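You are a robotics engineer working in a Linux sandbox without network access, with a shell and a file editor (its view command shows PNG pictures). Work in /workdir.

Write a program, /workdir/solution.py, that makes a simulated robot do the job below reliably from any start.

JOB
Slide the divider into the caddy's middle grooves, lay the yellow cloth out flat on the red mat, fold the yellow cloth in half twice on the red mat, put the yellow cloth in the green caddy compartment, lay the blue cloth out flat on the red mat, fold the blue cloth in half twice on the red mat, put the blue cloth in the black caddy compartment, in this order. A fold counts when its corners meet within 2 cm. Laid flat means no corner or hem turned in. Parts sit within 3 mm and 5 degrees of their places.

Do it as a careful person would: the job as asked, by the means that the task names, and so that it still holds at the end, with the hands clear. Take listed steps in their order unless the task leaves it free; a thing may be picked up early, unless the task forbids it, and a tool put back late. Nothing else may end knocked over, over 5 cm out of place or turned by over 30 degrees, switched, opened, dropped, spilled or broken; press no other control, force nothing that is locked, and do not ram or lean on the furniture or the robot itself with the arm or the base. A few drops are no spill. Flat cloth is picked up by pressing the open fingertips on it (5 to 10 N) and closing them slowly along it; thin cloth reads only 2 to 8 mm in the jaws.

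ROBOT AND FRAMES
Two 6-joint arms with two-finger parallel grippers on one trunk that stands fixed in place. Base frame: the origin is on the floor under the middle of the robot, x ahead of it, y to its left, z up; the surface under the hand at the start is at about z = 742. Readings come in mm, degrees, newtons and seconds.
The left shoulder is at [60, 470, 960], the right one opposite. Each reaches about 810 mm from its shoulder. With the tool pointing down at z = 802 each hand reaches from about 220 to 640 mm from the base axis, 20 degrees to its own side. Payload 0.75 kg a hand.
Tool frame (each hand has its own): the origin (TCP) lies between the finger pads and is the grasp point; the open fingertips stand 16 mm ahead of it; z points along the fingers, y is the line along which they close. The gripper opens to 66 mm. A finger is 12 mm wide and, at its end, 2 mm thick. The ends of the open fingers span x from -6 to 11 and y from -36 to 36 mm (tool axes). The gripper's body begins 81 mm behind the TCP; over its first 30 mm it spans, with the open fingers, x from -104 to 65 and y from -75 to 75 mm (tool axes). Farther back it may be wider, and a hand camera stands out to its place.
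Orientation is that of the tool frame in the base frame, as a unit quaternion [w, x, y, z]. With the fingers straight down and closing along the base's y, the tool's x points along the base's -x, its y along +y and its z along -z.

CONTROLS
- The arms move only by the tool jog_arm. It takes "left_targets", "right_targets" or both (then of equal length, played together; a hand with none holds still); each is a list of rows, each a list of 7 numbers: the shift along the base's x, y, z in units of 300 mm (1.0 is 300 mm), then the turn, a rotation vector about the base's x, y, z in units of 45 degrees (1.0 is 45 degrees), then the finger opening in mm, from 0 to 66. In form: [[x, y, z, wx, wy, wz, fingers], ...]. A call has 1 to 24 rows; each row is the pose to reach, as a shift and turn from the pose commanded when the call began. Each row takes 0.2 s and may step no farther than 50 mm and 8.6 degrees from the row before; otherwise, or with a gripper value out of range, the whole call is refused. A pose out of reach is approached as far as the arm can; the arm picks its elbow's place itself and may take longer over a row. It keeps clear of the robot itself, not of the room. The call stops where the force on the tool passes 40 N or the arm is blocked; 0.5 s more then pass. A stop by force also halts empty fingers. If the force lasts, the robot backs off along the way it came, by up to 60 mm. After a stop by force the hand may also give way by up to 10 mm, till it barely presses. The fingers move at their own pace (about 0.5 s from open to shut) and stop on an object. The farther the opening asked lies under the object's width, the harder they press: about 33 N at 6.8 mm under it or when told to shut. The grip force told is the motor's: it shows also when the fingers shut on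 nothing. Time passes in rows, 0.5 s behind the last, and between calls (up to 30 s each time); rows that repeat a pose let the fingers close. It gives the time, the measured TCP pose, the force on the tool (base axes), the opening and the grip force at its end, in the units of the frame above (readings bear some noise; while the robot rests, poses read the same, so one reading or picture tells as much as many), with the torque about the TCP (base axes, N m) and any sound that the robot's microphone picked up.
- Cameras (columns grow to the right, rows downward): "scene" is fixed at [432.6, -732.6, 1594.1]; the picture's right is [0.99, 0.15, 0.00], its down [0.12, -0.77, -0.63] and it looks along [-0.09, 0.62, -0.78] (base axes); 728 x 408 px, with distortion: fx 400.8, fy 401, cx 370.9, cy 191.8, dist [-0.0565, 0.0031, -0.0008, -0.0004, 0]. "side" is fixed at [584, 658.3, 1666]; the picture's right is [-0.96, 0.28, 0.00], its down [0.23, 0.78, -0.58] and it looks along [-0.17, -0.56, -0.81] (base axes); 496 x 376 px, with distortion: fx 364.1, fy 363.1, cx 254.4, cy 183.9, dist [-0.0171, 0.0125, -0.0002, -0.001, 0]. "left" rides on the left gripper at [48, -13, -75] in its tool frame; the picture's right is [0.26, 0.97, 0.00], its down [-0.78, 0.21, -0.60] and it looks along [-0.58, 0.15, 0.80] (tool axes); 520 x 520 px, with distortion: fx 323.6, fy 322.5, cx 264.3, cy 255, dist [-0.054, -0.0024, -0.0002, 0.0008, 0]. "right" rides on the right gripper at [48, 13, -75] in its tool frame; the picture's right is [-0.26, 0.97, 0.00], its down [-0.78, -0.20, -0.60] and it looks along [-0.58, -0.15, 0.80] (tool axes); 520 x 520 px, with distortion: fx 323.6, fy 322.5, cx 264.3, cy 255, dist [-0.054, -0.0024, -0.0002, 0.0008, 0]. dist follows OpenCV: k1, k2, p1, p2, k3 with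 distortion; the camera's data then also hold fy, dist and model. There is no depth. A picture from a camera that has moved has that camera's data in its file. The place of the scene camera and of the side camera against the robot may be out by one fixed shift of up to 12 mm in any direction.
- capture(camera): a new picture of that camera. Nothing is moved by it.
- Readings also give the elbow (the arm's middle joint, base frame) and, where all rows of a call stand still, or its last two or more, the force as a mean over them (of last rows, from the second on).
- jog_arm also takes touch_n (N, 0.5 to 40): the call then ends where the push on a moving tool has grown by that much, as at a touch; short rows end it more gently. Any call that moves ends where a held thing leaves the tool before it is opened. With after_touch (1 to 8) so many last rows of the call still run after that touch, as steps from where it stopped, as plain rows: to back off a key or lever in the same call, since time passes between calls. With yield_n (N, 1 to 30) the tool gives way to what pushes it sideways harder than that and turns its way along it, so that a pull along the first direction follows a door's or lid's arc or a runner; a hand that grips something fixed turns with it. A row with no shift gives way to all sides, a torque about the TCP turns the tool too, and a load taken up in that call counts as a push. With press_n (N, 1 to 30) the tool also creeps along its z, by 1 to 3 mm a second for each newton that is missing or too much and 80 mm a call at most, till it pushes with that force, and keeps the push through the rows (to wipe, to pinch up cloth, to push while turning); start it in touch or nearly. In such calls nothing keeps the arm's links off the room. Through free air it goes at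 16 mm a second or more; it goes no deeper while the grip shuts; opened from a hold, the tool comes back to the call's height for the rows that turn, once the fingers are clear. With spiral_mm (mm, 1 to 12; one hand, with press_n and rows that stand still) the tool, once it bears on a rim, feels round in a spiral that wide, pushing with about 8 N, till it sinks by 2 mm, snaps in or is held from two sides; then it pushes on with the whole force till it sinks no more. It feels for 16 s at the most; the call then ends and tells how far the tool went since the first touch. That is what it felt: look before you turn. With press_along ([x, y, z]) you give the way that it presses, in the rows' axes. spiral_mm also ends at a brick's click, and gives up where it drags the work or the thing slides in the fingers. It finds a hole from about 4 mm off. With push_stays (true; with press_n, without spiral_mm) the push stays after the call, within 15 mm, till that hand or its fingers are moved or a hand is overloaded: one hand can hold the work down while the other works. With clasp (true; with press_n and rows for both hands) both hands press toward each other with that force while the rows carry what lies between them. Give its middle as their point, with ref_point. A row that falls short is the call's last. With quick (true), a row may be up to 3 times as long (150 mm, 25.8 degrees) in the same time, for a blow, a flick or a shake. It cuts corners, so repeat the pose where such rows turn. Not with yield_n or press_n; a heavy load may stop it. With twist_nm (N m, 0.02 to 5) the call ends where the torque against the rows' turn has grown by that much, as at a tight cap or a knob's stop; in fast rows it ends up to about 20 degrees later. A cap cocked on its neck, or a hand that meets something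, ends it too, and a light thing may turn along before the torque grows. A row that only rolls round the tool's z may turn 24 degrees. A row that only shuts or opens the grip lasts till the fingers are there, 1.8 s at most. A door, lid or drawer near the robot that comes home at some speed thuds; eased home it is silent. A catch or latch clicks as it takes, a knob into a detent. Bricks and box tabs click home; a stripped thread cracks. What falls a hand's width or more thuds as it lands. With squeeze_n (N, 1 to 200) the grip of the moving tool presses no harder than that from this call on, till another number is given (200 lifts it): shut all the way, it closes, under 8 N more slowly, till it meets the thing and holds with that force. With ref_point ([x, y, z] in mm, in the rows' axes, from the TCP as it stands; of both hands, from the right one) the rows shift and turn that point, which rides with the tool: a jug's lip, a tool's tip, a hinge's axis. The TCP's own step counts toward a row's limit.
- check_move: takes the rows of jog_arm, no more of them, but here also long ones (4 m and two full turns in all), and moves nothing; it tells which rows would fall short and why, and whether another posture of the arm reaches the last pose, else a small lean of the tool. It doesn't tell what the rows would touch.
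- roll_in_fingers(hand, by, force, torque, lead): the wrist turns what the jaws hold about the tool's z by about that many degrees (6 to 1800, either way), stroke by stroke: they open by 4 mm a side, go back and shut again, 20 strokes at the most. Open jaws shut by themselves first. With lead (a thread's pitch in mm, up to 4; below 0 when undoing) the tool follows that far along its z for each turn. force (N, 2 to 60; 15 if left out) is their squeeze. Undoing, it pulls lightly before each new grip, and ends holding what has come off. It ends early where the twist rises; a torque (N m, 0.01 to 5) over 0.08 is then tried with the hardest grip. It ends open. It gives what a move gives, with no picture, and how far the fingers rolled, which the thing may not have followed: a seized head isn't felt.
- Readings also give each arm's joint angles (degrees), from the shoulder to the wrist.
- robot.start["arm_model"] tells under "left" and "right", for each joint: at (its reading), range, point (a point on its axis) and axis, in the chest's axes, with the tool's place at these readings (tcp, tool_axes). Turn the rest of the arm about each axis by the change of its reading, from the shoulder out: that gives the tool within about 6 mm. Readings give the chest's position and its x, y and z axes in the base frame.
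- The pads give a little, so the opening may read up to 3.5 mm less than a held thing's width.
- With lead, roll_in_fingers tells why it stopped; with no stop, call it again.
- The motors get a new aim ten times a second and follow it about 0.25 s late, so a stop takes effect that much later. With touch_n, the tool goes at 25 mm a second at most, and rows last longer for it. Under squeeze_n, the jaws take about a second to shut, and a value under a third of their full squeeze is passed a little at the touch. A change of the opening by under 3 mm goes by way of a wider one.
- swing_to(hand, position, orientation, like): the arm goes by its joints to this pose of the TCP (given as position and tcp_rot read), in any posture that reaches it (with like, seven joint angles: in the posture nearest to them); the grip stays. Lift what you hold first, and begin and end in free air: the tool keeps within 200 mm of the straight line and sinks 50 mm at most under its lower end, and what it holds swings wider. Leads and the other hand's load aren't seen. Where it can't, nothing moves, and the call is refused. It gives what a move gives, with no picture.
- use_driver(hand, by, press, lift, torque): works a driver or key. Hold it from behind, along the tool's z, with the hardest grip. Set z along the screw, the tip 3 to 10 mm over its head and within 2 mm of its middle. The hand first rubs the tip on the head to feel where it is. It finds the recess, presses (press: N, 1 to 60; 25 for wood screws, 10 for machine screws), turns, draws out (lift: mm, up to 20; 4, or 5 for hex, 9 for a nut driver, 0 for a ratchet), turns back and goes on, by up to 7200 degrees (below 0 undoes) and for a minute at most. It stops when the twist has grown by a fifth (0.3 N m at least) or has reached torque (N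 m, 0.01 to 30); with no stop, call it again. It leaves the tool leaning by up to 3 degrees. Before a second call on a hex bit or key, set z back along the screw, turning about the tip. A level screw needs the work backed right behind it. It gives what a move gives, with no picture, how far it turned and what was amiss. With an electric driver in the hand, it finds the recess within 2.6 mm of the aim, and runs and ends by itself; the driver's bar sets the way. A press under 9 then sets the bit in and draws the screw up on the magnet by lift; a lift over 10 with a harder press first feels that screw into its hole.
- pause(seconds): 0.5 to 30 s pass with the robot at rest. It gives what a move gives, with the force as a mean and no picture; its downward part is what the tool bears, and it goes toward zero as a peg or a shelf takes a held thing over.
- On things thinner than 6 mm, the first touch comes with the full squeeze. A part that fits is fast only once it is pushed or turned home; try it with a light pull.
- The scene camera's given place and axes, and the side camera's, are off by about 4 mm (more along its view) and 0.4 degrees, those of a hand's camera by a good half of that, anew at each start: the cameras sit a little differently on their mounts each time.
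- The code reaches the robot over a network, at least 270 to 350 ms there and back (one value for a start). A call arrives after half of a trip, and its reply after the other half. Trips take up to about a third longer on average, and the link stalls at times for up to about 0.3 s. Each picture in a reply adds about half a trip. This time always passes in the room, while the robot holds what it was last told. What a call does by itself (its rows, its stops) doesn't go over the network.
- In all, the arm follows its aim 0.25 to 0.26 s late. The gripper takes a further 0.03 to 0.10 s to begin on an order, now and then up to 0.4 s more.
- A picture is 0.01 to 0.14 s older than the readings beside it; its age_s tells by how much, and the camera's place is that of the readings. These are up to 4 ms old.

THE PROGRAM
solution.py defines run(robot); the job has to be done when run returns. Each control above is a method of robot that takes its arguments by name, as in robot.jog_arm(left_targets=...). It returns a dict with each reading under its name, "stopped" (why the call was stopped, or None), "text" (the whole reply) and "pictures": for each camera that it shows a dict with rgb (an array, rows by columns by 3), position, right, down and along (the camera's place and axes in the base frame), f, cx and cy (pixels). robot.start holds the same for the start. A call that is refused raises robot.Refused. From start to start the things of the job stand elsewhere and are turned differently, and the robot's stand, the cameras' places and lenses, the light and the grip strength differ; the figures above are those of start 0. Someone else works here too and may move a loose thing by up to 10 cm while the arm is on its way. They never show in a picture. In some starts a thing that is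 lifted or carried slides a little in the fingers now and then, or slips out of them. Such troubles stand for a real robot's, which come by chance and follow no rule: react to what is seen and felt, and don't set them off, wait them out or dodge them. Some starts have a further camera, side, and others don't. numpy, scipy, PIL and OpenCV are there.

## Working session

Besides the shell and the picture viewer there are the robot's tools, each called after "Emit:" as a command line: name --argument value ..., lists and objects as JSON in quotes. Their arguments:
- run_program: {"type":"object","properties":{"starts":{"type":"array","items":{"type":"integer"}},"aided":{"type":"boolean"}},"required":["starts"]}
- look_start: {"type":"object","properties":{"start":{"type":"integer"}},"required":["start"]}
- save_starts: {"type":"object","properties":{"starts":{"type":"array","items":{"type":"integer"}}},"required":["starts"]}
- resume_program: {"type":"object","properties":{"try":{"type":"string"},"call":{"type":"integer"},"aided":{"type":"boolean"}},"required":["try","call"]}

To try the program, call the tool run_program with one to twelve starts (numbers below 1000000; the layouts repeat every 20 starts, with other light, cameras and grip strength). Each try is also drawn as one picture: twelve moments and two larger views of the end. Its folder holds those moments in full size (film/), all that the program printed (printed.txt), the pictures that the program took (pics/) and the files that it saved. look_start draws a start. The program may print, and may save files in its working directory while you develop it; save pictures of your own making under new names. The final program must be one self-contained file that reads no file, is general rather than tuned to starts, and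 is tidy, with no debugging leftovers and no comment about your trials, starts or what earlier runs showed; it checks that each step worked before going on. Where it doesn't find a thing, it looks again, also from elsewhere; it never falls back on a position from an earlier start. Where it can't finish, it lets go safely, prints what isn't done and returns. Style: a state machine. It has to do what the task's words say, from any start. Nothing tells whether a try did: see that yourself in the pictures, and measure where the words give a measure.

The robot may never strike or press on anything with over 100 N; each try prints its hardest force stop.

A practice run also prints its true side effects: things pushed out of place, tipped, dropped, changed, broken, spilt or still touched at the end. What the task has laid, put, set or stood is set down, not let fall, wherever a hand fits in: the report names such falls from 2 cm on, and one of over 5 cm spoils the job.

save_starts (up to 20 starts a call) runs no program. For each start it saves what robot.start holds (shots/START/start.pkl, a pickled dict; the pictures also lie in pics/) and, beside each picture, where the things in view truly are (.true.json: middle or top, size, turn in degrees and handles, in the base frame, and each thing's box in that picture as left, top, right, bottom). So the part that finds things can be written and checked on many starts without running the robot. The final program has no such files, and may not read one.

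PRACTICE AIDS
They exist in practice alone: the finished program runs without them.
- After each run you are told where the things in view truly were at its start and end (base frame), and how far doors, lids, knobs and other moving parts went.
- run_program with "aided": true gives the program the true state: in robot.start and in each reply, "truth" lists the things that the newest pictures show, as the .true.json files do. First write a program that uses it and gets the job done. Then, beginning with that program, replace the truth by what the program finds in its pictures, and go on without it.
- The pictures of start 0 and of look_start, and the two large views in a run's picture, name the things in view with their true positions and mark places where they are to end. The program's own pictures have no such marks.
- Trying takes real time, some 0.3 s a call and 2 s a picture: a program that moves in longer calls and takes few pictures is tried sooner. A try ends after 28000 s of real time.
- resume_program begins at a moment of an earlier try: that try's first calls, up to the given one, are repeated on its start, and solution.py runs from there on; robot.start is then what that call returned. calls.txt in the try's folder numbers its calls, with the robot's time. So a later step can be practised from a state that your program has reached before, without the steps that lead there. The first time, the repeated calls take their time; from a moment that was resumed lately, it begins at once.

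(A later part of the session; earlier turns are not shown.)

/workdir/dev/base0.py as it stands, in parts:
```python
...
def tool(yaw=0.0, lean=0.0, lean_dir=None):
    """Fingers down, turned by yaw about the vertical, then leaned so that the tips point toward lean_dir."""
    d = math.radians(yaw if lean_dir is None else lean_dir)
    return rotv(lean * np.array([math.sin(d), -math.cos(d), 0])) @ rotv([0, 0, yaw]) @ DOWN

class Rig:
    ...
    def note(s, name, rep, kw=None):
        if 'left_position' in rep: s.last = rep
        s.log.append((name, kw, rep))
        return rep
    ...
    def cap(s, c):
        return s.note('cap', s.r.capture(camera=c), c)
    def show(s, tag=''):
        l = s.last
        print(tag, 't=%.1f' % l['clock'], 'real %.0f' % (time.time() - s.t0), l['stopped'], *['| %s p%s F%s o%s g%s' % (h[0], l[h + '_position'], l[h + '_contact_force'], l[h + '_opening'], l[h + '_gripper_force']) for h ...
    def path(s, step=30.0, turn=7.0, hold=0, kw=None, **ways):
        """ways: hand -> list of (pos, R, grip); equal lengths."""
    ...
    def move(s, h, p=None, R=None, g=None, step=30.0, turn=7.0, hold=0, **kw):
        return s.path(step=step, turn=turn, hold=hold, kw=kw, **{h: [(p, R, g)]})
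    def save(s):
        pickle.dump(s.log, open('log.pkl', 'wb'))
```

View /workdir/runs/002_start0/film.png

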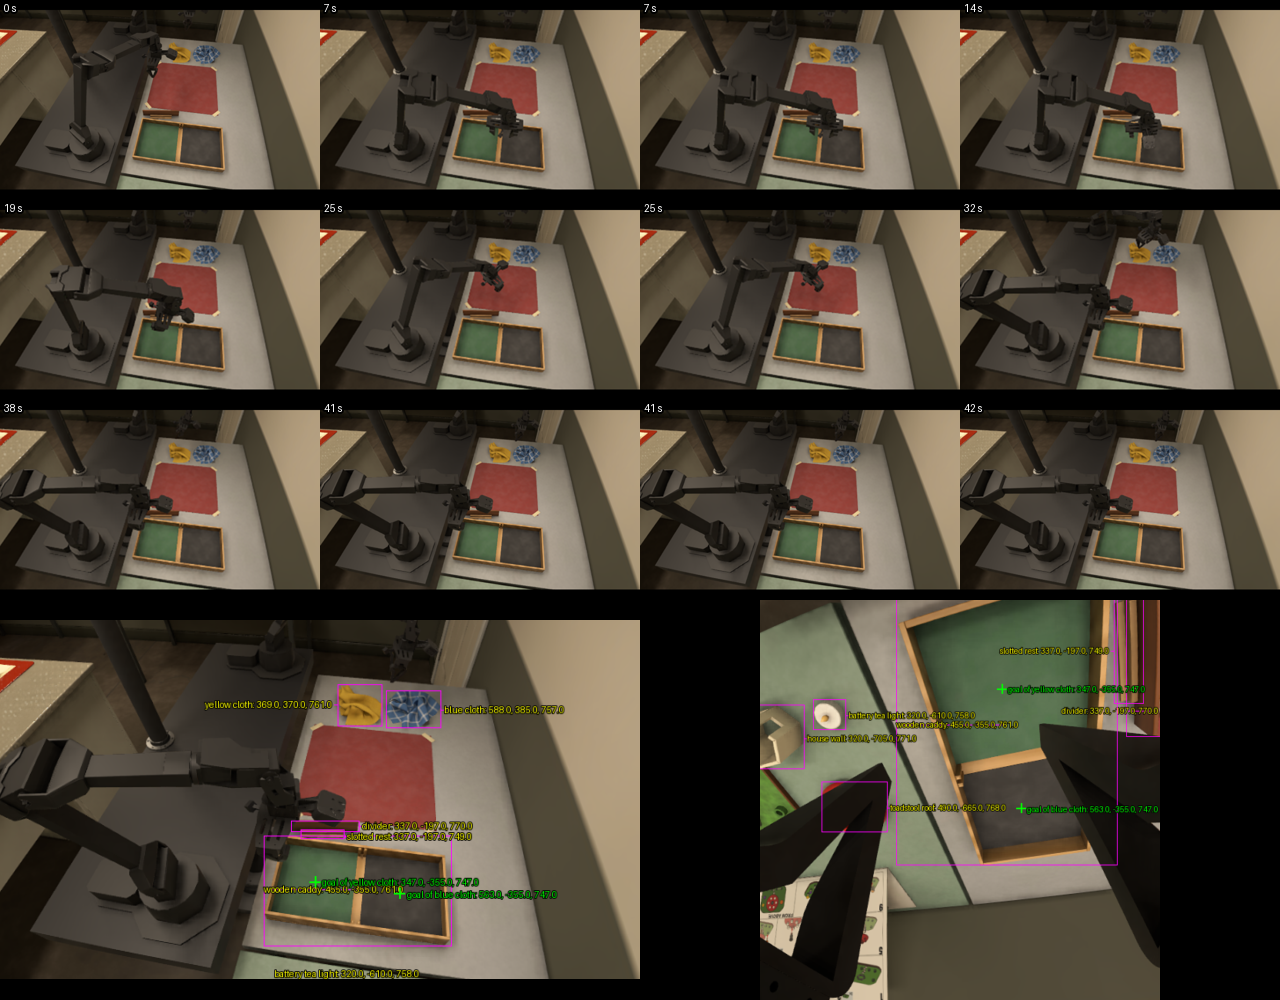

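```bash
cd /workdir; cat > dev/tools.py <<'EOF'
import pickle, json, glob, os, sys
import numpy as np, cv2
def load(run):
    return pickle.load(open(run + '/log.pkl', 'rb'))
def lastrun(k=-1):
    return sorted(glob.glob('/workdir/runs/*'))[k]
def proj(p, P):
    R = np.array([p['right'], p['down'], p['along']])
    Q = (np.atleast_2d(P) - p['position']) @ R.T
    x = Q[:, :2] / Q[:, 2:]
    r2 = (x ** 2).sum(1, keepdims=True)
    d = p['dist']
    x = x * (1 + d[0] * r2 + d[1] * r2 ** 2)
    out = x * [p['f'], p['fy']] + [p['cx'], p['cy']]
    out[(Q[:, 2] < 5) | (r2[:, 0] > 2.5)] = np.nan
    return out
def rect(c, size, yaw, z, n=30):
    a = np.radians(yaw); u = np.array([np.cos(a), np.sin(a)]) * size[0] / 2; v = np.array([-np.sin(a), np.cos(a)]) * size[1] / 2
    cs = [np.array(c[:2]) + s * u + t * v for s, t in [(1, 1), (1, -1), (-1, -1), (-1, 1), (1, 1)]]
    pts = np.vstack([np.linspace(cs[i], cs[i + 1], n) for i in range(4)])
    return np.c_[pts, np.full(len(pts), z)]
def poly(im, uv, col=(0, 255, 0)):
    for a, b in zip(uv[:-1], uv[1:]):
        if np.isfinite(a).all() and np.isfinite(b).all():
            cv2.line(im, tuple((a * 16).astype(int)), tuple((b * 16).astype(int)), col, 1, cv2.LINE_AA, 4)
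def grid(ims, n, path, size=None):
    if size: ims = [cv2.resize(i, (int(i.shape[1] * size / i.shape[0]), size), interpolation=cv2.INTER_AREA if size < i.shape[0] else cv2.INTER_CUBIC) for i in ims]
    H = max(i.shape[0] for i in ims); W = max(i.shape[1] for i in ims)
    ims = [cv2.copyMakeBorder(i, 0, H - i.shape[0], 0, W - i.shape[1], cv2.BORDER_CONSTANT) for i in ims]
    while len(ims) % n: ims.append(np.zeros_like(ims[0]))
    cv2.imwrite(path, np.vstack([np.hstack(ims[i:i + n]) for i in range(0, len(ims), n)]))
EOF
python3 -c "
import sys; sys.path.insert(0,'dev')
from tools import *
L=load('runs/002_start0'); ims=[]
for n,kw,rep in L:
    if n=='cap' and kw in('left','right'):
        p=rep['pictures'][kw]; im=p['rgb'][:,:,::-1].copy()
        poly(im,proj(p,rect([450,50],[400,420],-90,742)))
        poly(im,proj(p,rect([455,-355],[214,424],-90,782)))
        poly(im,proj(p,rect([337,-197],[199,6],7,795)))
        ims.append(im)
grid(ims[:9],3,'pics/o.png')
"
```

```text
(no output)
```

View /workdir/pics/o.png

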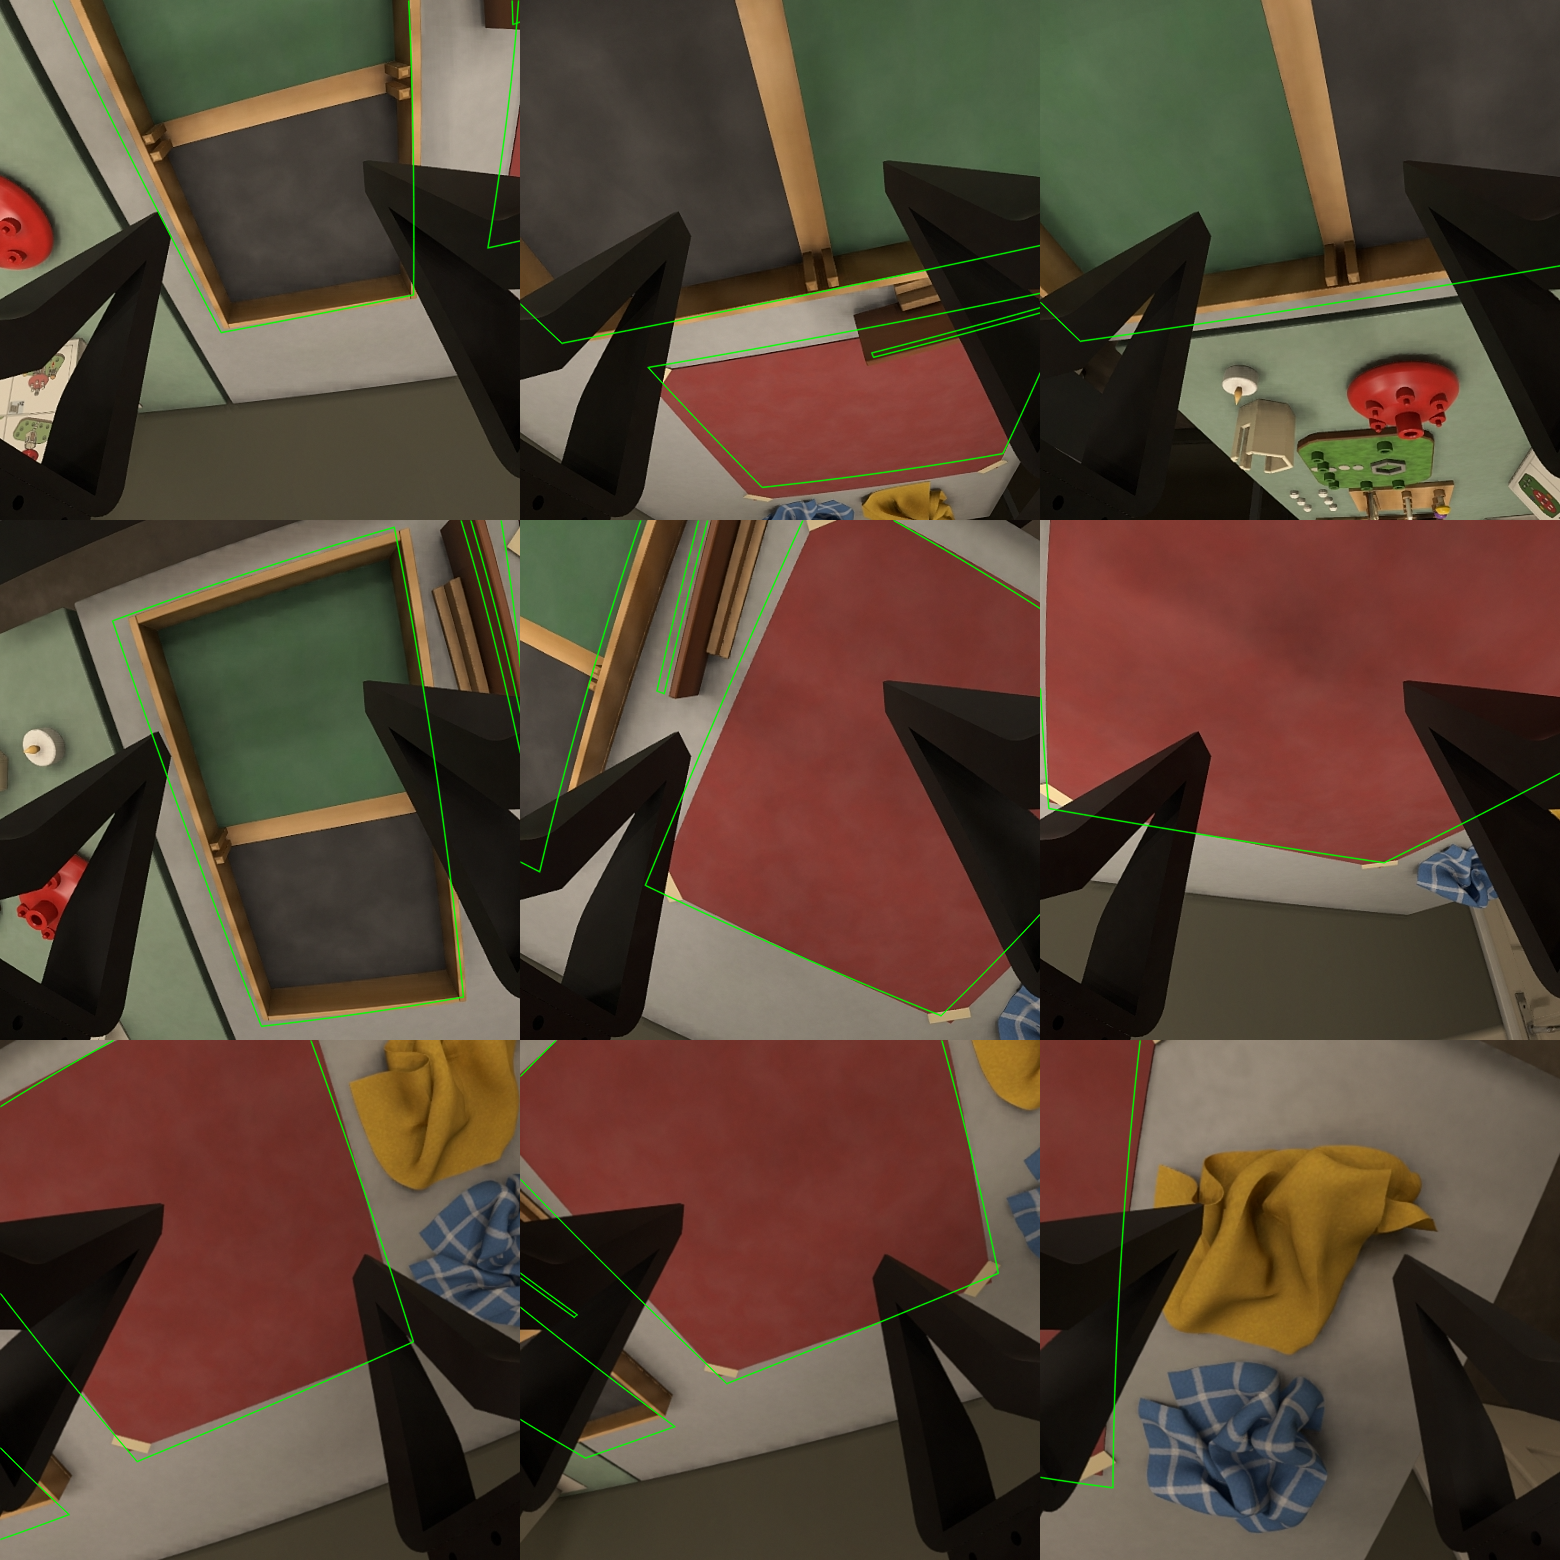

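```bash
cd /workdir; cat >> dev/tools.py <<'EOF'
def ortho(p, x0, x1, y0, y1, z=742, s=1.0):
    """top view: up = +x, left = +y"""
    xs = np.arange(x1, x0, -1 / s); ys = np.arange(y1, y0, -1 / s)
    X, Y = np.meshgrid(xs, ys, indexing='ij')
    uv = proj(p, np.c_[X.ravel(), Y.ravel(), np.full(X.size, z)]).astype(np.float32)
    uv = np.nan_to_num(uv, nan=-10).reshape(*X.shape, 2)
    return cv2.remap(p['rgb'][:, :, ::-1].copy(), uv[..., 0], uv[..., 1], cv2.INTER_CUBIC)
def caps(run):
    return [(kw, rep['pictures'][kw], rep) for n, kw, rep in load(run) if n == 'cap']
def sheet(run, n=4, size=390, sel=None, path='/workdir/pics/o.png', sq=True):
    ims = []
    for i, (c, p, rep) in enumerate(caps(run)):
        if sel is not None and i not in sel: continue
        im = p['rgb'][:, :, ::-1].copy()
        if sq and im.shape[1] > im.shape[0]:
            u = proj(p, [[430, 30, 850]])[0, 0]; h = im.shape[0]
            a = int(np.clip(u - h / 2, 0, im.shape[1] - h)); im = im[:, a:a + h].copy()
        cv2.putText(im, '%d %s' % (i, c), (5, 22), 0, 0.7, (0, 255, 0), 2)
        ims.append(im)
    grid(ims, n, path, size)
if __name__ == '__main__':
    run = sys.argv[1] if len(sys.argv) > 1 and sys.argv[1] != '-' else lastrun()
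    sheet(run, int(sys.argv[2]) if len(sys.argv) > 2 else 4, int(sys.argv[3]) if len(sys.argv) > 3 else 390, eval(sys.argv[4]) if len(sys.argv) > 4 else None)
EOF
cat > dev/e2.py <<'EOF'

def corners(rep, name):
    for t in rep.get('truth', []) if isinstance(rep.get('truth'), list) else rep['truth']['things']:
        if t['name'] == name: return t['corners'], t['top_z']

def run(robot):
    g = Rig(robot)
    R = tool(0)
    g.path(left=[([362, 275, 850], R, 40)], right=[([350, -300, 950], tool(60), 66)])
    g.move('left', [362, 275, 790], R, step=20); g.show('hover')
    g.cap('left')
    g.move('left', [362, 275, 745], R, step=5, touch_n=5); g.show('touch'); print(g.last['text'])
    g.cap('left')
    g.move('left', None, None, hold=4, press_n=6); g.show('press')
    g.note('jog', robot.jog_arm(left_targets=[[0,0,0,0,0,0,x] for x in np.linspace(36, 0, 10)], press_n=6)); g.grip['left'] = 0; g.show('close'); print(g.last['text'])
    g.cap('left')
    g.move('left', [362, 275, 850], R, step=15); g.show('up')
    g.cap('left'); print(corners(g.cap('side'), 'yellow cloth'))
    g.move('left', [362, 275, 1150], tool(0, 30), step=25); g.show('up')
    g.move('left', [430, 100, 1200], tool(-45, 60), step=25); g.show('up')
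    g.cap('left'); print(corners(g.cap('side'), 'yellow cloth')); g.cap('scene')
    g.move('right', [350, -250, 950], tool(60, 50)); g.show('look')
    g.cap('right')
    g.save()
EOF
cat dev/base0.py dev/e2.py > solution.py
```

```text
(no output)
```

Emit:
run_program --starts '[0]' --aided true

```text
start 0: the program ran to its end; ended at 29 s after 18 calls; force stops 0; side effects: none; picture: runs/003_start0/film.png
truly, at the start (base frame, mm): divider middle [337.0, -197.0, 770.0], turned 7.0 degrees; yellow cloth middle [369.0, 370.0, 761.0]; red mat top [450.0, 50.0, 742.0], turned -90.0 degrees; green caddy compartment top [347.0, -355.0, 747.0], turned -90.0 degrees; blue cloth middle [588.0, 385.0, 757.0]; black caddy compartment top [563.0, -355.0, 747.0], turned -90.0 degrees; slotted rest middle [337.0, -197.0, 749.0], turned 7.0 degrees; wooden caddy middle [455.0, -355.0, 761.0], turned -90.0 degrees
truly, at the end (base frame, mm): divider middle [337.0, -197.0, 770.0], turned 7.0 degrees; yellow cloth middle [369.0, 367.0, 760.0]; red mat top [450.0, 50.0, 742.0], turned -90.0 degrees; green caddy compartment top [347.0, -355.0, 747.0], turned -90.0 degrees; blue cloth middle [588.0, 385.0, 757.0]; black caddy compartment top [563.0, -355.0, 747.0], turned -90.0 degrees; slotted rest middle [337.0, -197.0, 749.0], turned 7.0 degrees; wooden caddy middle [455.0, -355.0, 761.0], turned -90.0 degrees; battery tea light middle [320.0, -610.0, 758.0], turned -90.0 degrees
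right_tcp_rot: [-0.013, -0.499, 0.867, 0.013]
right_contact_force: [-0.6, -0.1, -0.7]
right_ft_torque: [-0.08, -0.02, -0.01]
right_opening: 65.9
right_gripper_force: 0.0
right_joint angles: [30.2, 0.8, 0.0, 110.3, 1.5, 70.5, -30.1]
right_elbow: [113.0, -435.6, 1258.3]
left joints allow a turn about the tool's z of: [210.0, -140.0]
chest position: [-0.1, -0.0, 960.0]
chest axes: [[1.0, 0.0, 0.0001], [0.0, 1.0, 0.0001], [-0.0001, -0.0001, 1.0]]
stopped in row 9 (left hand): the force on the tool changed by as much as was asked; the commanded pose now lies on the row's line, as far along as the tool got
press t=9.9 real 27 None | l p[360.8, 275.0, 757.3] F[-4.5, 1.9, 12.8] o39.5 g0.1 | r p[349.8, -295.4, 952.0] F[-0.3, 0.0, 0.1] o65.9 g0.0
close t=14.0 real 43 None | l p[363.6, 273.4, 757.1] F[0.6, 1.0, 7.6] o0.0 g26.0 | r p[349.9, -295.3, 952.1] F[-0.3, 0.4, 0.0] o65.9 g0.0
clock: 14.0
left_position: [363.6, 273.4, 757.1]
left_tcp_rot: [0.008, 0.001, 1.0, -0.004]
left_contact_force: [0.6, 1.0, 7.6]
left_mean force: [-2.04, 1.39, 7.57]
left_ft_torque: [-0.03, 0.06, -0.03]
left_opening: 0.0
left_gripper_force: 26.0
left_joint angles: [33.0, 26.3, 0.0, 118.7, -0.2, 34.0, 33.1]
left_elbow: [212.9, 370.8, 1199.8]
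right_position: [349.9, -295.3, 952.1]
right_tcp_rot: [-0.013, -0.499, 0.867, 0.013]
right_contact_force: [-0.3, 0.4, 0.0]
right_mean force: [-0.58, -0.01, -0.1]
right_ft_torque: [-0.02, -0.04, 0.0]
right_opening: 65.9
right_gripper_force: 0.0
right_joint angles: [30.2, 0.8, 0.0, 110.2, 1.5, 70.5, -30.1]
right_elbow: [113.0, -435.6, 1258.3]
left joints allow a turn about the tool's z of: [210.0, -140.0]
chest position: [-0.1, -0.1, 960.0]
chest axes: [[1.0, 0.0, 0.0001], [0.0, 1.0, 0.0001], [-0.0001, -0.0001, 1.0]]
up t=16.8 real 54 None | l p[355.9, 277.5, 837.9] F[-0.2, 0.5, -4.1] o0.0 g25.7 | r p[349.9, -295.3, 952.1] F[0.3, -1.2, 0.5] o65.9 g0.0
([[466.0, 288.0, 746.0], [459.0, 413.0, 753.0], [303.0, 453.0, 741.0], [357.0, 251.0, 741.0]], 799.0)
up t=21.5 real 62 None | l p[369.3, 273.4, 1148.3] F[0.4, 0.7, -3.9] o0.0 g26.0 | r p[350.0, -295.3, 952.1] F[0.6, -0.4, 0.0] o65.9 g0.0
up t=23.9 real 65 None | l p[428.1, 97.0, 1198.6] F[-4.8, 3.0, -3.7] o0.0 g26.2 | r p[350.0, -295.3, 952.1] F[-0.4, 0.7, 0.3] o65.9 g0.2
([[466.0, 288.0, 746.0], [459.0, 413.0, 753.0], [303.0, 453.0, 741.0], [357.0, 251.0, 741.0]], 799.0)
look t=28.1 real 74 None | l p[428.8, 96.1, 1200.2] F[-4.3, 3.1, -3.1] o0.0 g25.9 | r p[348.7, -246.4, 949.1] F[4.2, 2.7, 0.0] o65.9 g0.0
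```

```bash
cd /workdir; python3 dev/tools.py - 3 450
```

```text
(no output)
```

View /workdir/pics/o.png

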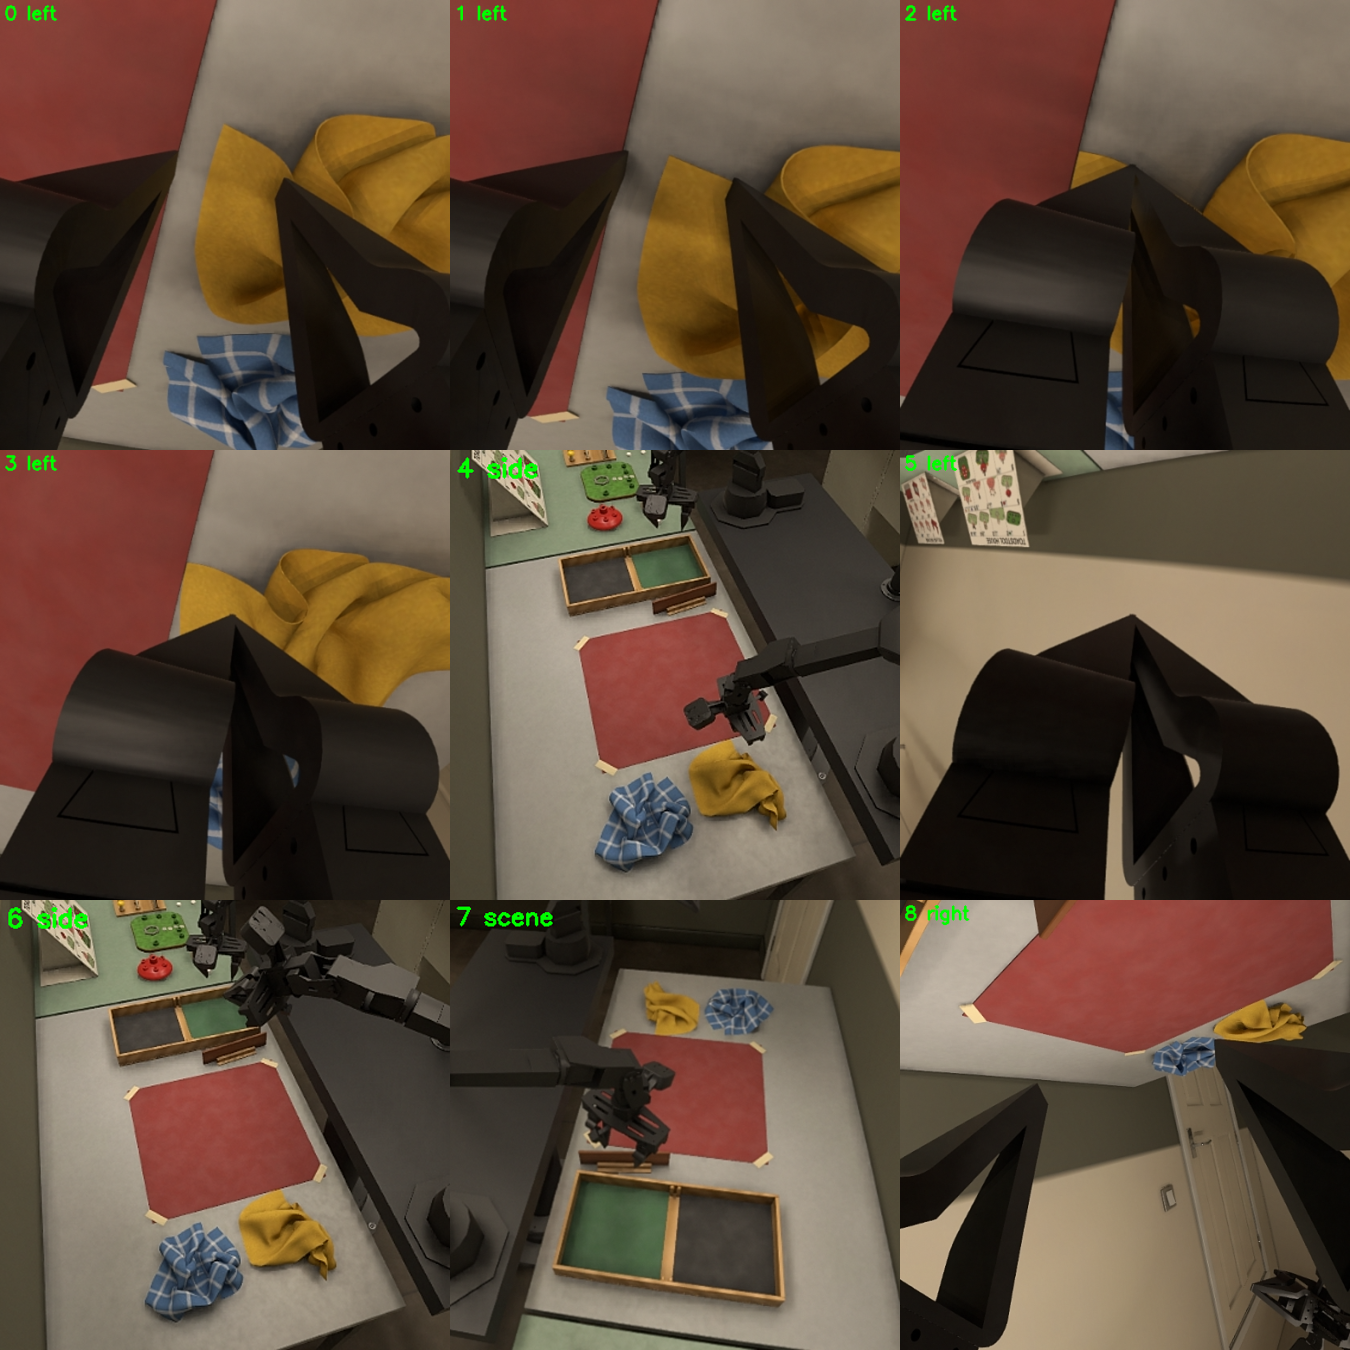

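```bash
cd /workdir; cat > dev/e3.py <<'EOF'

def corners(rep, name):
    for t in rep.get('truth', []) if isinstance(rep.get('truth'), list) else rep['truth']['things']:
        if t['name'] == name: return t['corners'], t['top_z']

def run(robot):
    g = Rig(robot)
    k = {433: 0, 64: 1, 636: 2, 688: 3}[round(robot.start['pictures']['scene']['position'][0])]
    p, yaw, op = [([372, 280], 0, 24), ([368, 278], -60, 36), ([375, 280], -90, 36), ([380, 340], 0, 50)][k]
    R = tool(yaw)
    g.path(left=[([*p, 860], R, op)], right=[([350, -300, 950], tool(60), 66)])
    g.move('left', [*p, 800], R, step=20); g.show('hover')
    g.move('left', [*p, 745], R, step=5, touch_n=5); g.show('touch')
    g.cap('left')
    g.note('jog', robot.jog_arm(left_targets=[[0,0,0,0,0,0,x] for x in [op, op, *np.linspace(op-3, 0, 8)]], press_n=6)); g.grip['left'] = 0; g.show('close')
    g.cap('left')
    g.move('left', [*p, 850], R, step=20); g.show('up')
    g.cap('left'); print(corners(g.cap('side'), 'yellow cloth'))
    g.move('left', [*p, 1150], tool(0, 30), step=35); g.show('up')
    g.move('left', [430, 100, 1200], tool(-45, 60), step=25); g.show('up')
    print(corners(g.cap('side'), 'yellow cloth')); g.cap('scene')
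    g.move('right', [350, -250, 950], tool(60, 50)); g.show('look')
    print(corners(g.cap('right'), 'yellow cloth'))
    g.save()
EOF
cat dev/base0.py dev/e3.py > solution.py
```

```text
(no output)
```

Emit:
run_program --starts '[0,4,11,19]' --aided true

```text
start 0: the program ran to its end; ended at 29 s after 15 calls; force stops 0; side effects: none; picture: runs/004_start0/film.png
truly, at the start (base frame, mm): divider middle [337.0, -197.0, 770.0], turned 7.0 degrees; yellow cloth middle [369.0, 370.0, 761.0]; red mat top [450.0, 50.0, 742.0], turned -90.0 degrees; green caddy compartment top [347.0, -355.0, 747.0], turned -90.0 degrees; blue cloth middle [588.0, 385.0, 757.0]; black caddy compartment top [563.0, -355.0, 747.0], turned -90.0 degrees; slotted rest middle [337.0, -197.0, 749.0], turned 7.0 degrees; wooden caddy middle [455.0, -355.0, 761.0], turned -90.0 degrees
truly, at the end (base frame, mm): divider middle [337.0, -197.0, 770.0], turned 7.0 degrees; yellow cloth middle [369.0, 368.0, 760.0]; red mat top [450.0, 50.0, 742.0], turned -90.0 degrees; green caddy compartment top [347.0, -355.0, 747.0], turned -90.0 degrees; blue cloth middle [588.0, 385.0, 757.0]; black caddy compartment top [563.0, -355.0, 747.0], turned -90.0 degrees; slotted rest middle [337.0, -197.0, 749.0], turned 7.0 degrees; wooden caddy middle [455.0, -355.0, 761.0], turned -90.0 degrees; battery tea light middle [320.0, -610.0, 758.0], turned -90.0 degrees
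hover t=4.3 real 5 None | l p[372.2, 280.6, 799.4] F[1.0, 0.6, 1.9] o24.1 g0.1 | r p[349.8, -295.1, 952.1] F[5.6, 3.4, 0.3] o65.9 g0.0
touch t=7.3 real 25 stopped in row 11 (left hand): the force on the tool changed by as much as was asked; the commanded pose now lies on the row's line, as far along as the tool got | l p[371.4, 280.3, 757.1] F[0.3, -0.1, 2.0] o24.0 g0.0 | r p[349.6, -295.2, 951.9] F[-0.4, -0.8, 0.2] o65.9 g0.1
close t=16.3 real 76 None | l p[374.0, 278.9, 757.2] F[-1.0, -0.6, 9.7] o1.7 g0.1 | r p[349.8, -295.1, 952.0] F[-0.1, 0.1, 0.2] o65.9 g0.0
up t=18.9 real 86 None | l p[365.9, 281.4, 837.8] F[-0.5, -0.7, -4.1] o0.2 g25.2 | r p[349.8, -295.1, 952.0] F[-0.7, 0.4, -0.3] o65.9 g0.0
([[473.0, 301.0, 749.0], [459.0, 413.0, 753.0], [303.0, 454.0, 741.0], [354.0, 257.0, 741.0]], 800.0)
up t=22.7 real 93 None | l p[381.5, 276.3, 1148.7] F[1.0, 1.0, -3.4] o0.2 g25.7 | r p[349.9, -295.1, 952.0] F[0.4, -1.2, 0.5] o65.9 g0.0
up t=25.2 real 98 None | l p[426.2, 99.3, 1198.9] F[-4.4, 2.7, -3.2] o0.2 g25.7 | r p[349.9, -295.1, 952.0] F[0.2, 0.7, 0.3] o65.9 g0.2
([[473.0, 301.0, 749.0], [459.0, 413.0, 753.0], [303.0, 454.0, 741.0], [354.0, 257.0, 741.0]], 800.0)
look t=28.8 real 105 None | l p[426.9, 98.6, 1200.0] F[-3.9, 2.7, -2.0] o0.2 g25.9 | r p[349.0, -246.8, 949.8] F[3.4, 3.0, 0.9] o65.9 g0.2
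([[473.0, 301.0, 749.0], [459.0, 413.0, 753.0], [303.0, 454.0, 741.0], [354.0, 257.0, 741.0]], 800.0)

start 4: the program ran to its end; ended at 25 s after 15 calls; force stops 0; side effects: buffing cloth is still touched; picture: runs/004_start4/film.png
truly, at the start (base frame, mm): divider middle [459.0, -195.0, 770.0], turned 5.0 degrees; yellow cloth middle [369.0, 370.0, 761.0]; red mat top [450.0, 50.0, 742.0], turned -90.0 degrees; green caddy compartment top [347.0, -355.0, 747.0], turned -90.0 degrees; blue cloth middle [588.0, 385.0, 757.0]; black caddy compartment top [563.0, -355.0, 747.0], turned -90.0 degrees; slotted rest middle [459.0, -195.0, 749.0], turned 5.0 degrees; wooden caddy middle [455.0, -355.0, 761.0], turned -90.0 degrees
truly, at the end (base frame, mm): divider middle [459.0, -195.0, 770.0], turned 5.0 degrees; yellow cloth middle [449.0, 87.0, 997.0]; red mat top [450.0, 50.0, 742.0], turned -90.0 degrees; blue cloth middle [588.0, 385.0, 757.0]; black caddy compartment top [563.0, -355.0, 747.0], turned -90.0 degrees; slotted rest middle [459.0, -195.0, 749.0], turned 5.0 degrees; wooden caddy middle [455.0, -355.0, 761.0], turned -90.0 degrees; battery tea light middle [320.0, -610.0, 758.0], turned -90.0 degrees
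hover t=4.2 real 6 None | l p[368.5, 278.6, 799.2] F[1.3, -0.7, 2.3] o36.5 g0.0 | r p[349.4, -299.6, 953.2] F[4.4, 4.2, 0.2] o66.1 g0.1
touch t=7.2 real 18 stopped in row 11 (left hand): the force on the tool changed by as much as was asked; the commanded pose now lies on the row's line, as far along as the tool got | l p[368.0, 279.2, 757.3] F[-0.7, -0.1, 2.5] o36.5 g0.4 | r p[349.7, -300.2, 953.2] F[-1.0, -0.4, 0.7] o66.1 g0.0
close t=12.3 real 60 None | l p[371.3, 277.8, 756.7] F[-2.3, 1.4, 8.1] o1.3 g22.3 | r p[349.8, -300.1, 953.3] F[-1.5, -0.1, -0.5] o66.1 g0.1
up t=14.6 real 85 None | l p[361.2, 282.4, 837.2] F[-0.3, 1.6, -4.4] o1.3 g23.4 | r p[349.8, -300.1, 953.3] F[0.7, 0.8, -0.4] o66.1 g0.0
([[474.0, 374.0, 748.0], [349.0, 477.0, 760.0], [304.0, 389.0, 779.0], [429.0, 264.0, 782.0]], 832.0)
up t=18.6 real 122 None | l p[376.1, 272.5, 1150.2] F[0.4, 1.3, -2.5] o1.3 g22.7 | r p[349.8, -300.0, 953.3] F[-2.0, -0.3, -0.2] o66.1 g0.1
up t=21.1 real 137 None | l p[424.9, 100.8, 1199.0] F[-5.2, 2.6, -4.2] o1.3 g22.8 | r p[349.8, -300.0, 953.3] F[0.4, 1.0, 0.3] o66.1 g0.1
([[506.0, 89.0, 918.0], [395.0, 125.0, 807.0], [373.0, 96.0, 848.0], [461.0, 24.0, 956.0]], 1202.0)
look t=24.6 real 155 None | l p[425.8, 99.8, 1200.0] F[-4.6, 2.7, -2.8] o1.3 g22.6 | r p[348.2, -247.3, 950.8] F[2.4, 2.0, 0.4] o66.1 g0.0
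([[504.0, 108.0, 924.0], [376.0, 113.0, 830.0], [380.0, 80.0, 856.0], [488.0, 45.0, 941.0]], 1203.0)

start 11: the program ran to its end; ended at 32 s after 15 calls; force stops 0; side effects: none; picture: runs/004_start11/film.png
truly, at the start (base frame, mm): divider middle [333.0, -190.0, 770.0], turned 1.0 degrees; yellow cloth middle [369.0, 370.0, 761.0]; red mat top [450.0, 50.0, 742.0], turned -90.0 degrees; green caddy compartment top [347.0, -355.0, 747.0], turned -90.0 degrees; blue cloth middle [588.0, 385.0, 757.0]; black caddy compartment top [563.0, -355.0, 747.0], turned -90.0 degrees; slotted rest middle [333.0, -190.0, 749.0], turned 1.0 degrees; wooden caddy middle [455.0, -355.0, 761.0], turned -90.0 degrees
truly, at the end (base frame, mm): divider middle [333.0, -190.0, 770.0], turned 1.0 degrees; yellow cloth middle [371.0, 370.0, 761.0]; red mat top [450.0, 50.0, 742.0], turned -90.0 degrees; green caddy compartment top [347.0, -355.0, 747.0], turned -90.0 degrees; blue cloth middle [588.0, 385.0, 757.0]; black caddy compartment top [563.0, -355.0, 747.0], turned -90.0 degrees; slotted rest middle [333.0, -190.0, 749.0], turned 1.0 degrees; wooden caddy middle [455.0, -355.0, 761.0], turned -90.0 degrees; battery tea light middle [320.0, -610.0, 758.0], turned -90.0 degrees
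hover t=5.5 real 6 None | l p[375.0, 282.3, 801.7] F[0.6, 0.6, 1.5] o36.0 g0.0 | r p[348.3, -298.5, 952.0] F[4.8, 3.5, -1.1] o65.9 g0.1
touch t=8.7 real 20 stopped in row 11 (left hand): the force on the tool changed by as much as was asked; the commanded pose now lies on the row's line, as far along as the tool got | l p[375.9, 281.8, 758.8] F[-0.5, -0.3, 1.5] o35.9 g0.1 | r p[348.3, -298.7, 951.9] F[-0.5, -0.3, -0.4] o65.9 g0.1
close t=17.6 real 69 None | l p[377.6, 280.5, 757.6] F[-3.3, 2.1, 10.8] o0.0 g21.3 | r p[347.9, -298.7, 952.1] F[-0.7, -0.5, -0.9] o65.9 g0.1
up t=20.1 real 84 None | l p[369.4, 284.2, 836.5] F[0.0, 0.5, -2.9] o0.0 g22.1 | r p[347.9, -298.7, 952.1] F[0.7, -1.3, 0.1] o65.9 g0.0
([[482.0, 309.0, 758.0], [459.0, 416.0, 752.0], [303.0, 454.0, 741.0], [368.0, 259.0, 741.0]], 801.0)
up t=24.8 real 90 None | l p[380.4, 274.7, 1154.6] F[-3.1, 2.8, -3.7] o0.0 g21.8 | r p[348.0, -298.6, 952.2] F[-0.6, -0.7, -0.1] o65.9 g0.0
up t=27.3 real 94 None | l p[427.7, 98.6, 1194.8] F[-4.7, 3.9, -3.3] o0.0 g22.6 | r p[348.0, -298.6, 952.2] F[0.5, -0.8, 0.9] o65.9 g0.0
([[482.0, 309.0, 758.0], [459.0, 416.0, 752.0], [303.0, 454.0, 741.0], [368.0, 259.0, 741.0]], 801.0)
look t=30.8 real 102 None | l p[428.3, 98.0, 1196.0] F[-4.9, 3.3, -2.9] o0.0 g21.7 | r p[350.9, -247.8, 951.1] F[3.1, 2.4, 1.2] o65.9 g0.0
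([[482.0, 309.0, 758.0], [459.0, 416.0, 752.0], [303.0, 454.0, 741.0], [368.0, 259.0, 741.0]], 801.0)

start 19: the program ran to its end; ended at 31 s after 15 calls; force stops 0; side effects: buffing cloth is still touched; picture: runs/004_start19/film.png
truly, at the start (base frame, mm): divider middle [347.0, -206.0, 770.0], turned 0.0 degrees; yellow cloth middle [369.0, 370.0, 761.0]; red mat top [450.0, 50.0, 742.0], turned -90.0 degrees; green caddy compartment top [347.0, -355.0, 747.0], turned -90.0 degrees; blue cloth middle [588.0, 385.0, 757.0]; black caddy compartment top [563.0, -355.0, 747.0], turned -90.0 degrees; slotted rest middle [347.0, -206.0, 749.0], turned 0.0 degrees; wooden caddy middle [455.0, -355.0, 761.0], turned -90.0 degrees
truly, at the end (base frame, mm): divider middle [347.0, -206.0, 770.0], turned 0.0 degrees; yellow cloth middle [435.0, 84.0, 1133.0]; red mat top [450.0, 50.0, 742.0], turned -90.0 degrees; green caddy compartment top [347.0, -355.0, 747.0], turned -90.0 degrees; blue cloth middle [588.0, 385.0, 757.0]; black caddy compartment top [563.0, -355.0, 747.0], turned -90.0 degrees; slotted rest middle [347.0, -206.0, 749.0], turned 0.0 degrees; wooden caddy middle [455.0, -355.0, 761.0], turned -90.0 degrees; battery tea light middle [320.0, -610.0, 758.0], turned -90.0 degrees
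hover t=4.7 real 9 None | l p[383.9, 340.4, 798.1] F[1.3, -0.6, 3.0] o50.2 g0.1 | r p[349.8, -295.1, 952.6] F[5.1, 3.3, -0.3] o65.8 g0.0
touch t=7.7 real 42 stopped in row 11 (left hand): the force on the tool changed by as much as was asked; the commanded pose now lies on the row's line, as far along as the tool got | l p[382.7, 340.3, 758.6] F[0.5, -0.2, 3.1] o50.2 g0.0 | r p[349.5, -295.7, 952.6] F[-0.4, 0.1, -0.3] o65.8 g0.1
close t=16.9 real 146 None | l p[384.8, 337.9, 758.7] F[-2.2, 0.2, 7.8] o6.8 g3.7 | r p[349.6, -295.6, 952.8] F[-1.2, -0.3, 0.2] o65.8 g0.0
up t=19.4 real 174 None | l p[374.5, 343.3, 834.6] F[-1.1, -0.2, -4.6] o2.4 g23.4 | r p[349.7, -295.6, 952.8] F[-0.5, -0.5, 1.2] o65.8 g0.1
([[449.0, 390.0, 742.0], [342.0, 472.0, 741.0], [300.0, 395.0, 777.0], [424.0, 282.0, 814.0]], 867.0)
up t=23.4 real 198 None | l p[387.4, 341.0, 1150.0] F[0.3, 0.4, -3.7] o2.4 g24.0 | r p[349.7, -295.6, 952.8] F[0.4, -1.1, 0.0] o65.8 g0.1
up t=26.2 real 215 None | l p[429.9, 99.6, 1201.0] F[-5.3, 4.4, -4.6] o2.4 g24.0 | r p[349.7, -295.6, 952.8] F[0.1, -0.8, 0.1] o65.8 g0.0
([[507.0, 93.0, 1121.0], [415.0, 150.0, 998.0], [386.0, 56.0, 1189.0], [429.0, 30.0, 1185.0]], 1241.0)
look t=29.8 real 237 None | l p[430.3, 98.7, 1202.1] F[-4.7, 3.0, -3.7] o2.4 g23.9 | r p[349.8, -246.9, 951.2] F[2.2, 2.5, 1.1] o65.8 g0.0
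([[504.0, 95.0, 1121.0], [414.0, 146.0, 998.0], [387.0, 55.0, 1190.0], [430.0, 29.0, 1187.0]], 1241.0)
```

```bash
cd /workdir; ls runs
```

```text
002_start0
003_start0
004_start0
004_start11
004_start19
004_start4
```

```bash
cd /workdir; ls -la --time-style=full-iso runs/004*/log.pkl runs/004*/film.png; python3 -c "
import sys; sys.path.insert(0,'dev')
from tools import *
ims=[]
for r in (0,4,11,19):
    C=caps(f'runs/004_start{r}')
    for i in (0,1,2): ims.append(C[i][1]['rgb'][40:300,130:390,::-1].copy())
    ims.append(cv2.resize(C[6][1]['rgb'][:,:,::-1].copy(),(260,260)))
grid(ims,4,'pics/o.png',330)
"
```

```text
-rw-r--r-- 1 agent agent  809929 1970-01-01 00:00:00.000000000 +0000 runs/004_start0/film.png
-rw-r--r-- 1 agent agent 5302315 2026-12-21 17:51:23.092200242 +0000 runs/004_start0/log.pkl
-rw-r--r-- 1 agent agent  886353 1970-01-01 00:00:00.000000000 +0000 runs/004_start11/film.png
-rw-r--r-- 1 agent agent 5303966 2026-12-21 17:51:19.668200123 +0000 runs/004_start11/log.pkl
-rw-r--r-- 1 agent agent  864616 1970-01-01 00:00:00.000000000 +0000 runs/004_start19/film.png
-rw-r--r-- 1 agent agent 5301386 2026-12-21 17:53:36.764204848 +0000 runs/004_start19/log.pkl
-rw-r--r-- 1 agent agent  828505 1970-01-01 00:00:00.000000000 +0000 runs/004_start4/film.png
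-rw-r--r-- 1 agent agent 5303085 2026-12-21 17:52:13.100201965 +0000 runs/004_start4/log.pkl
```

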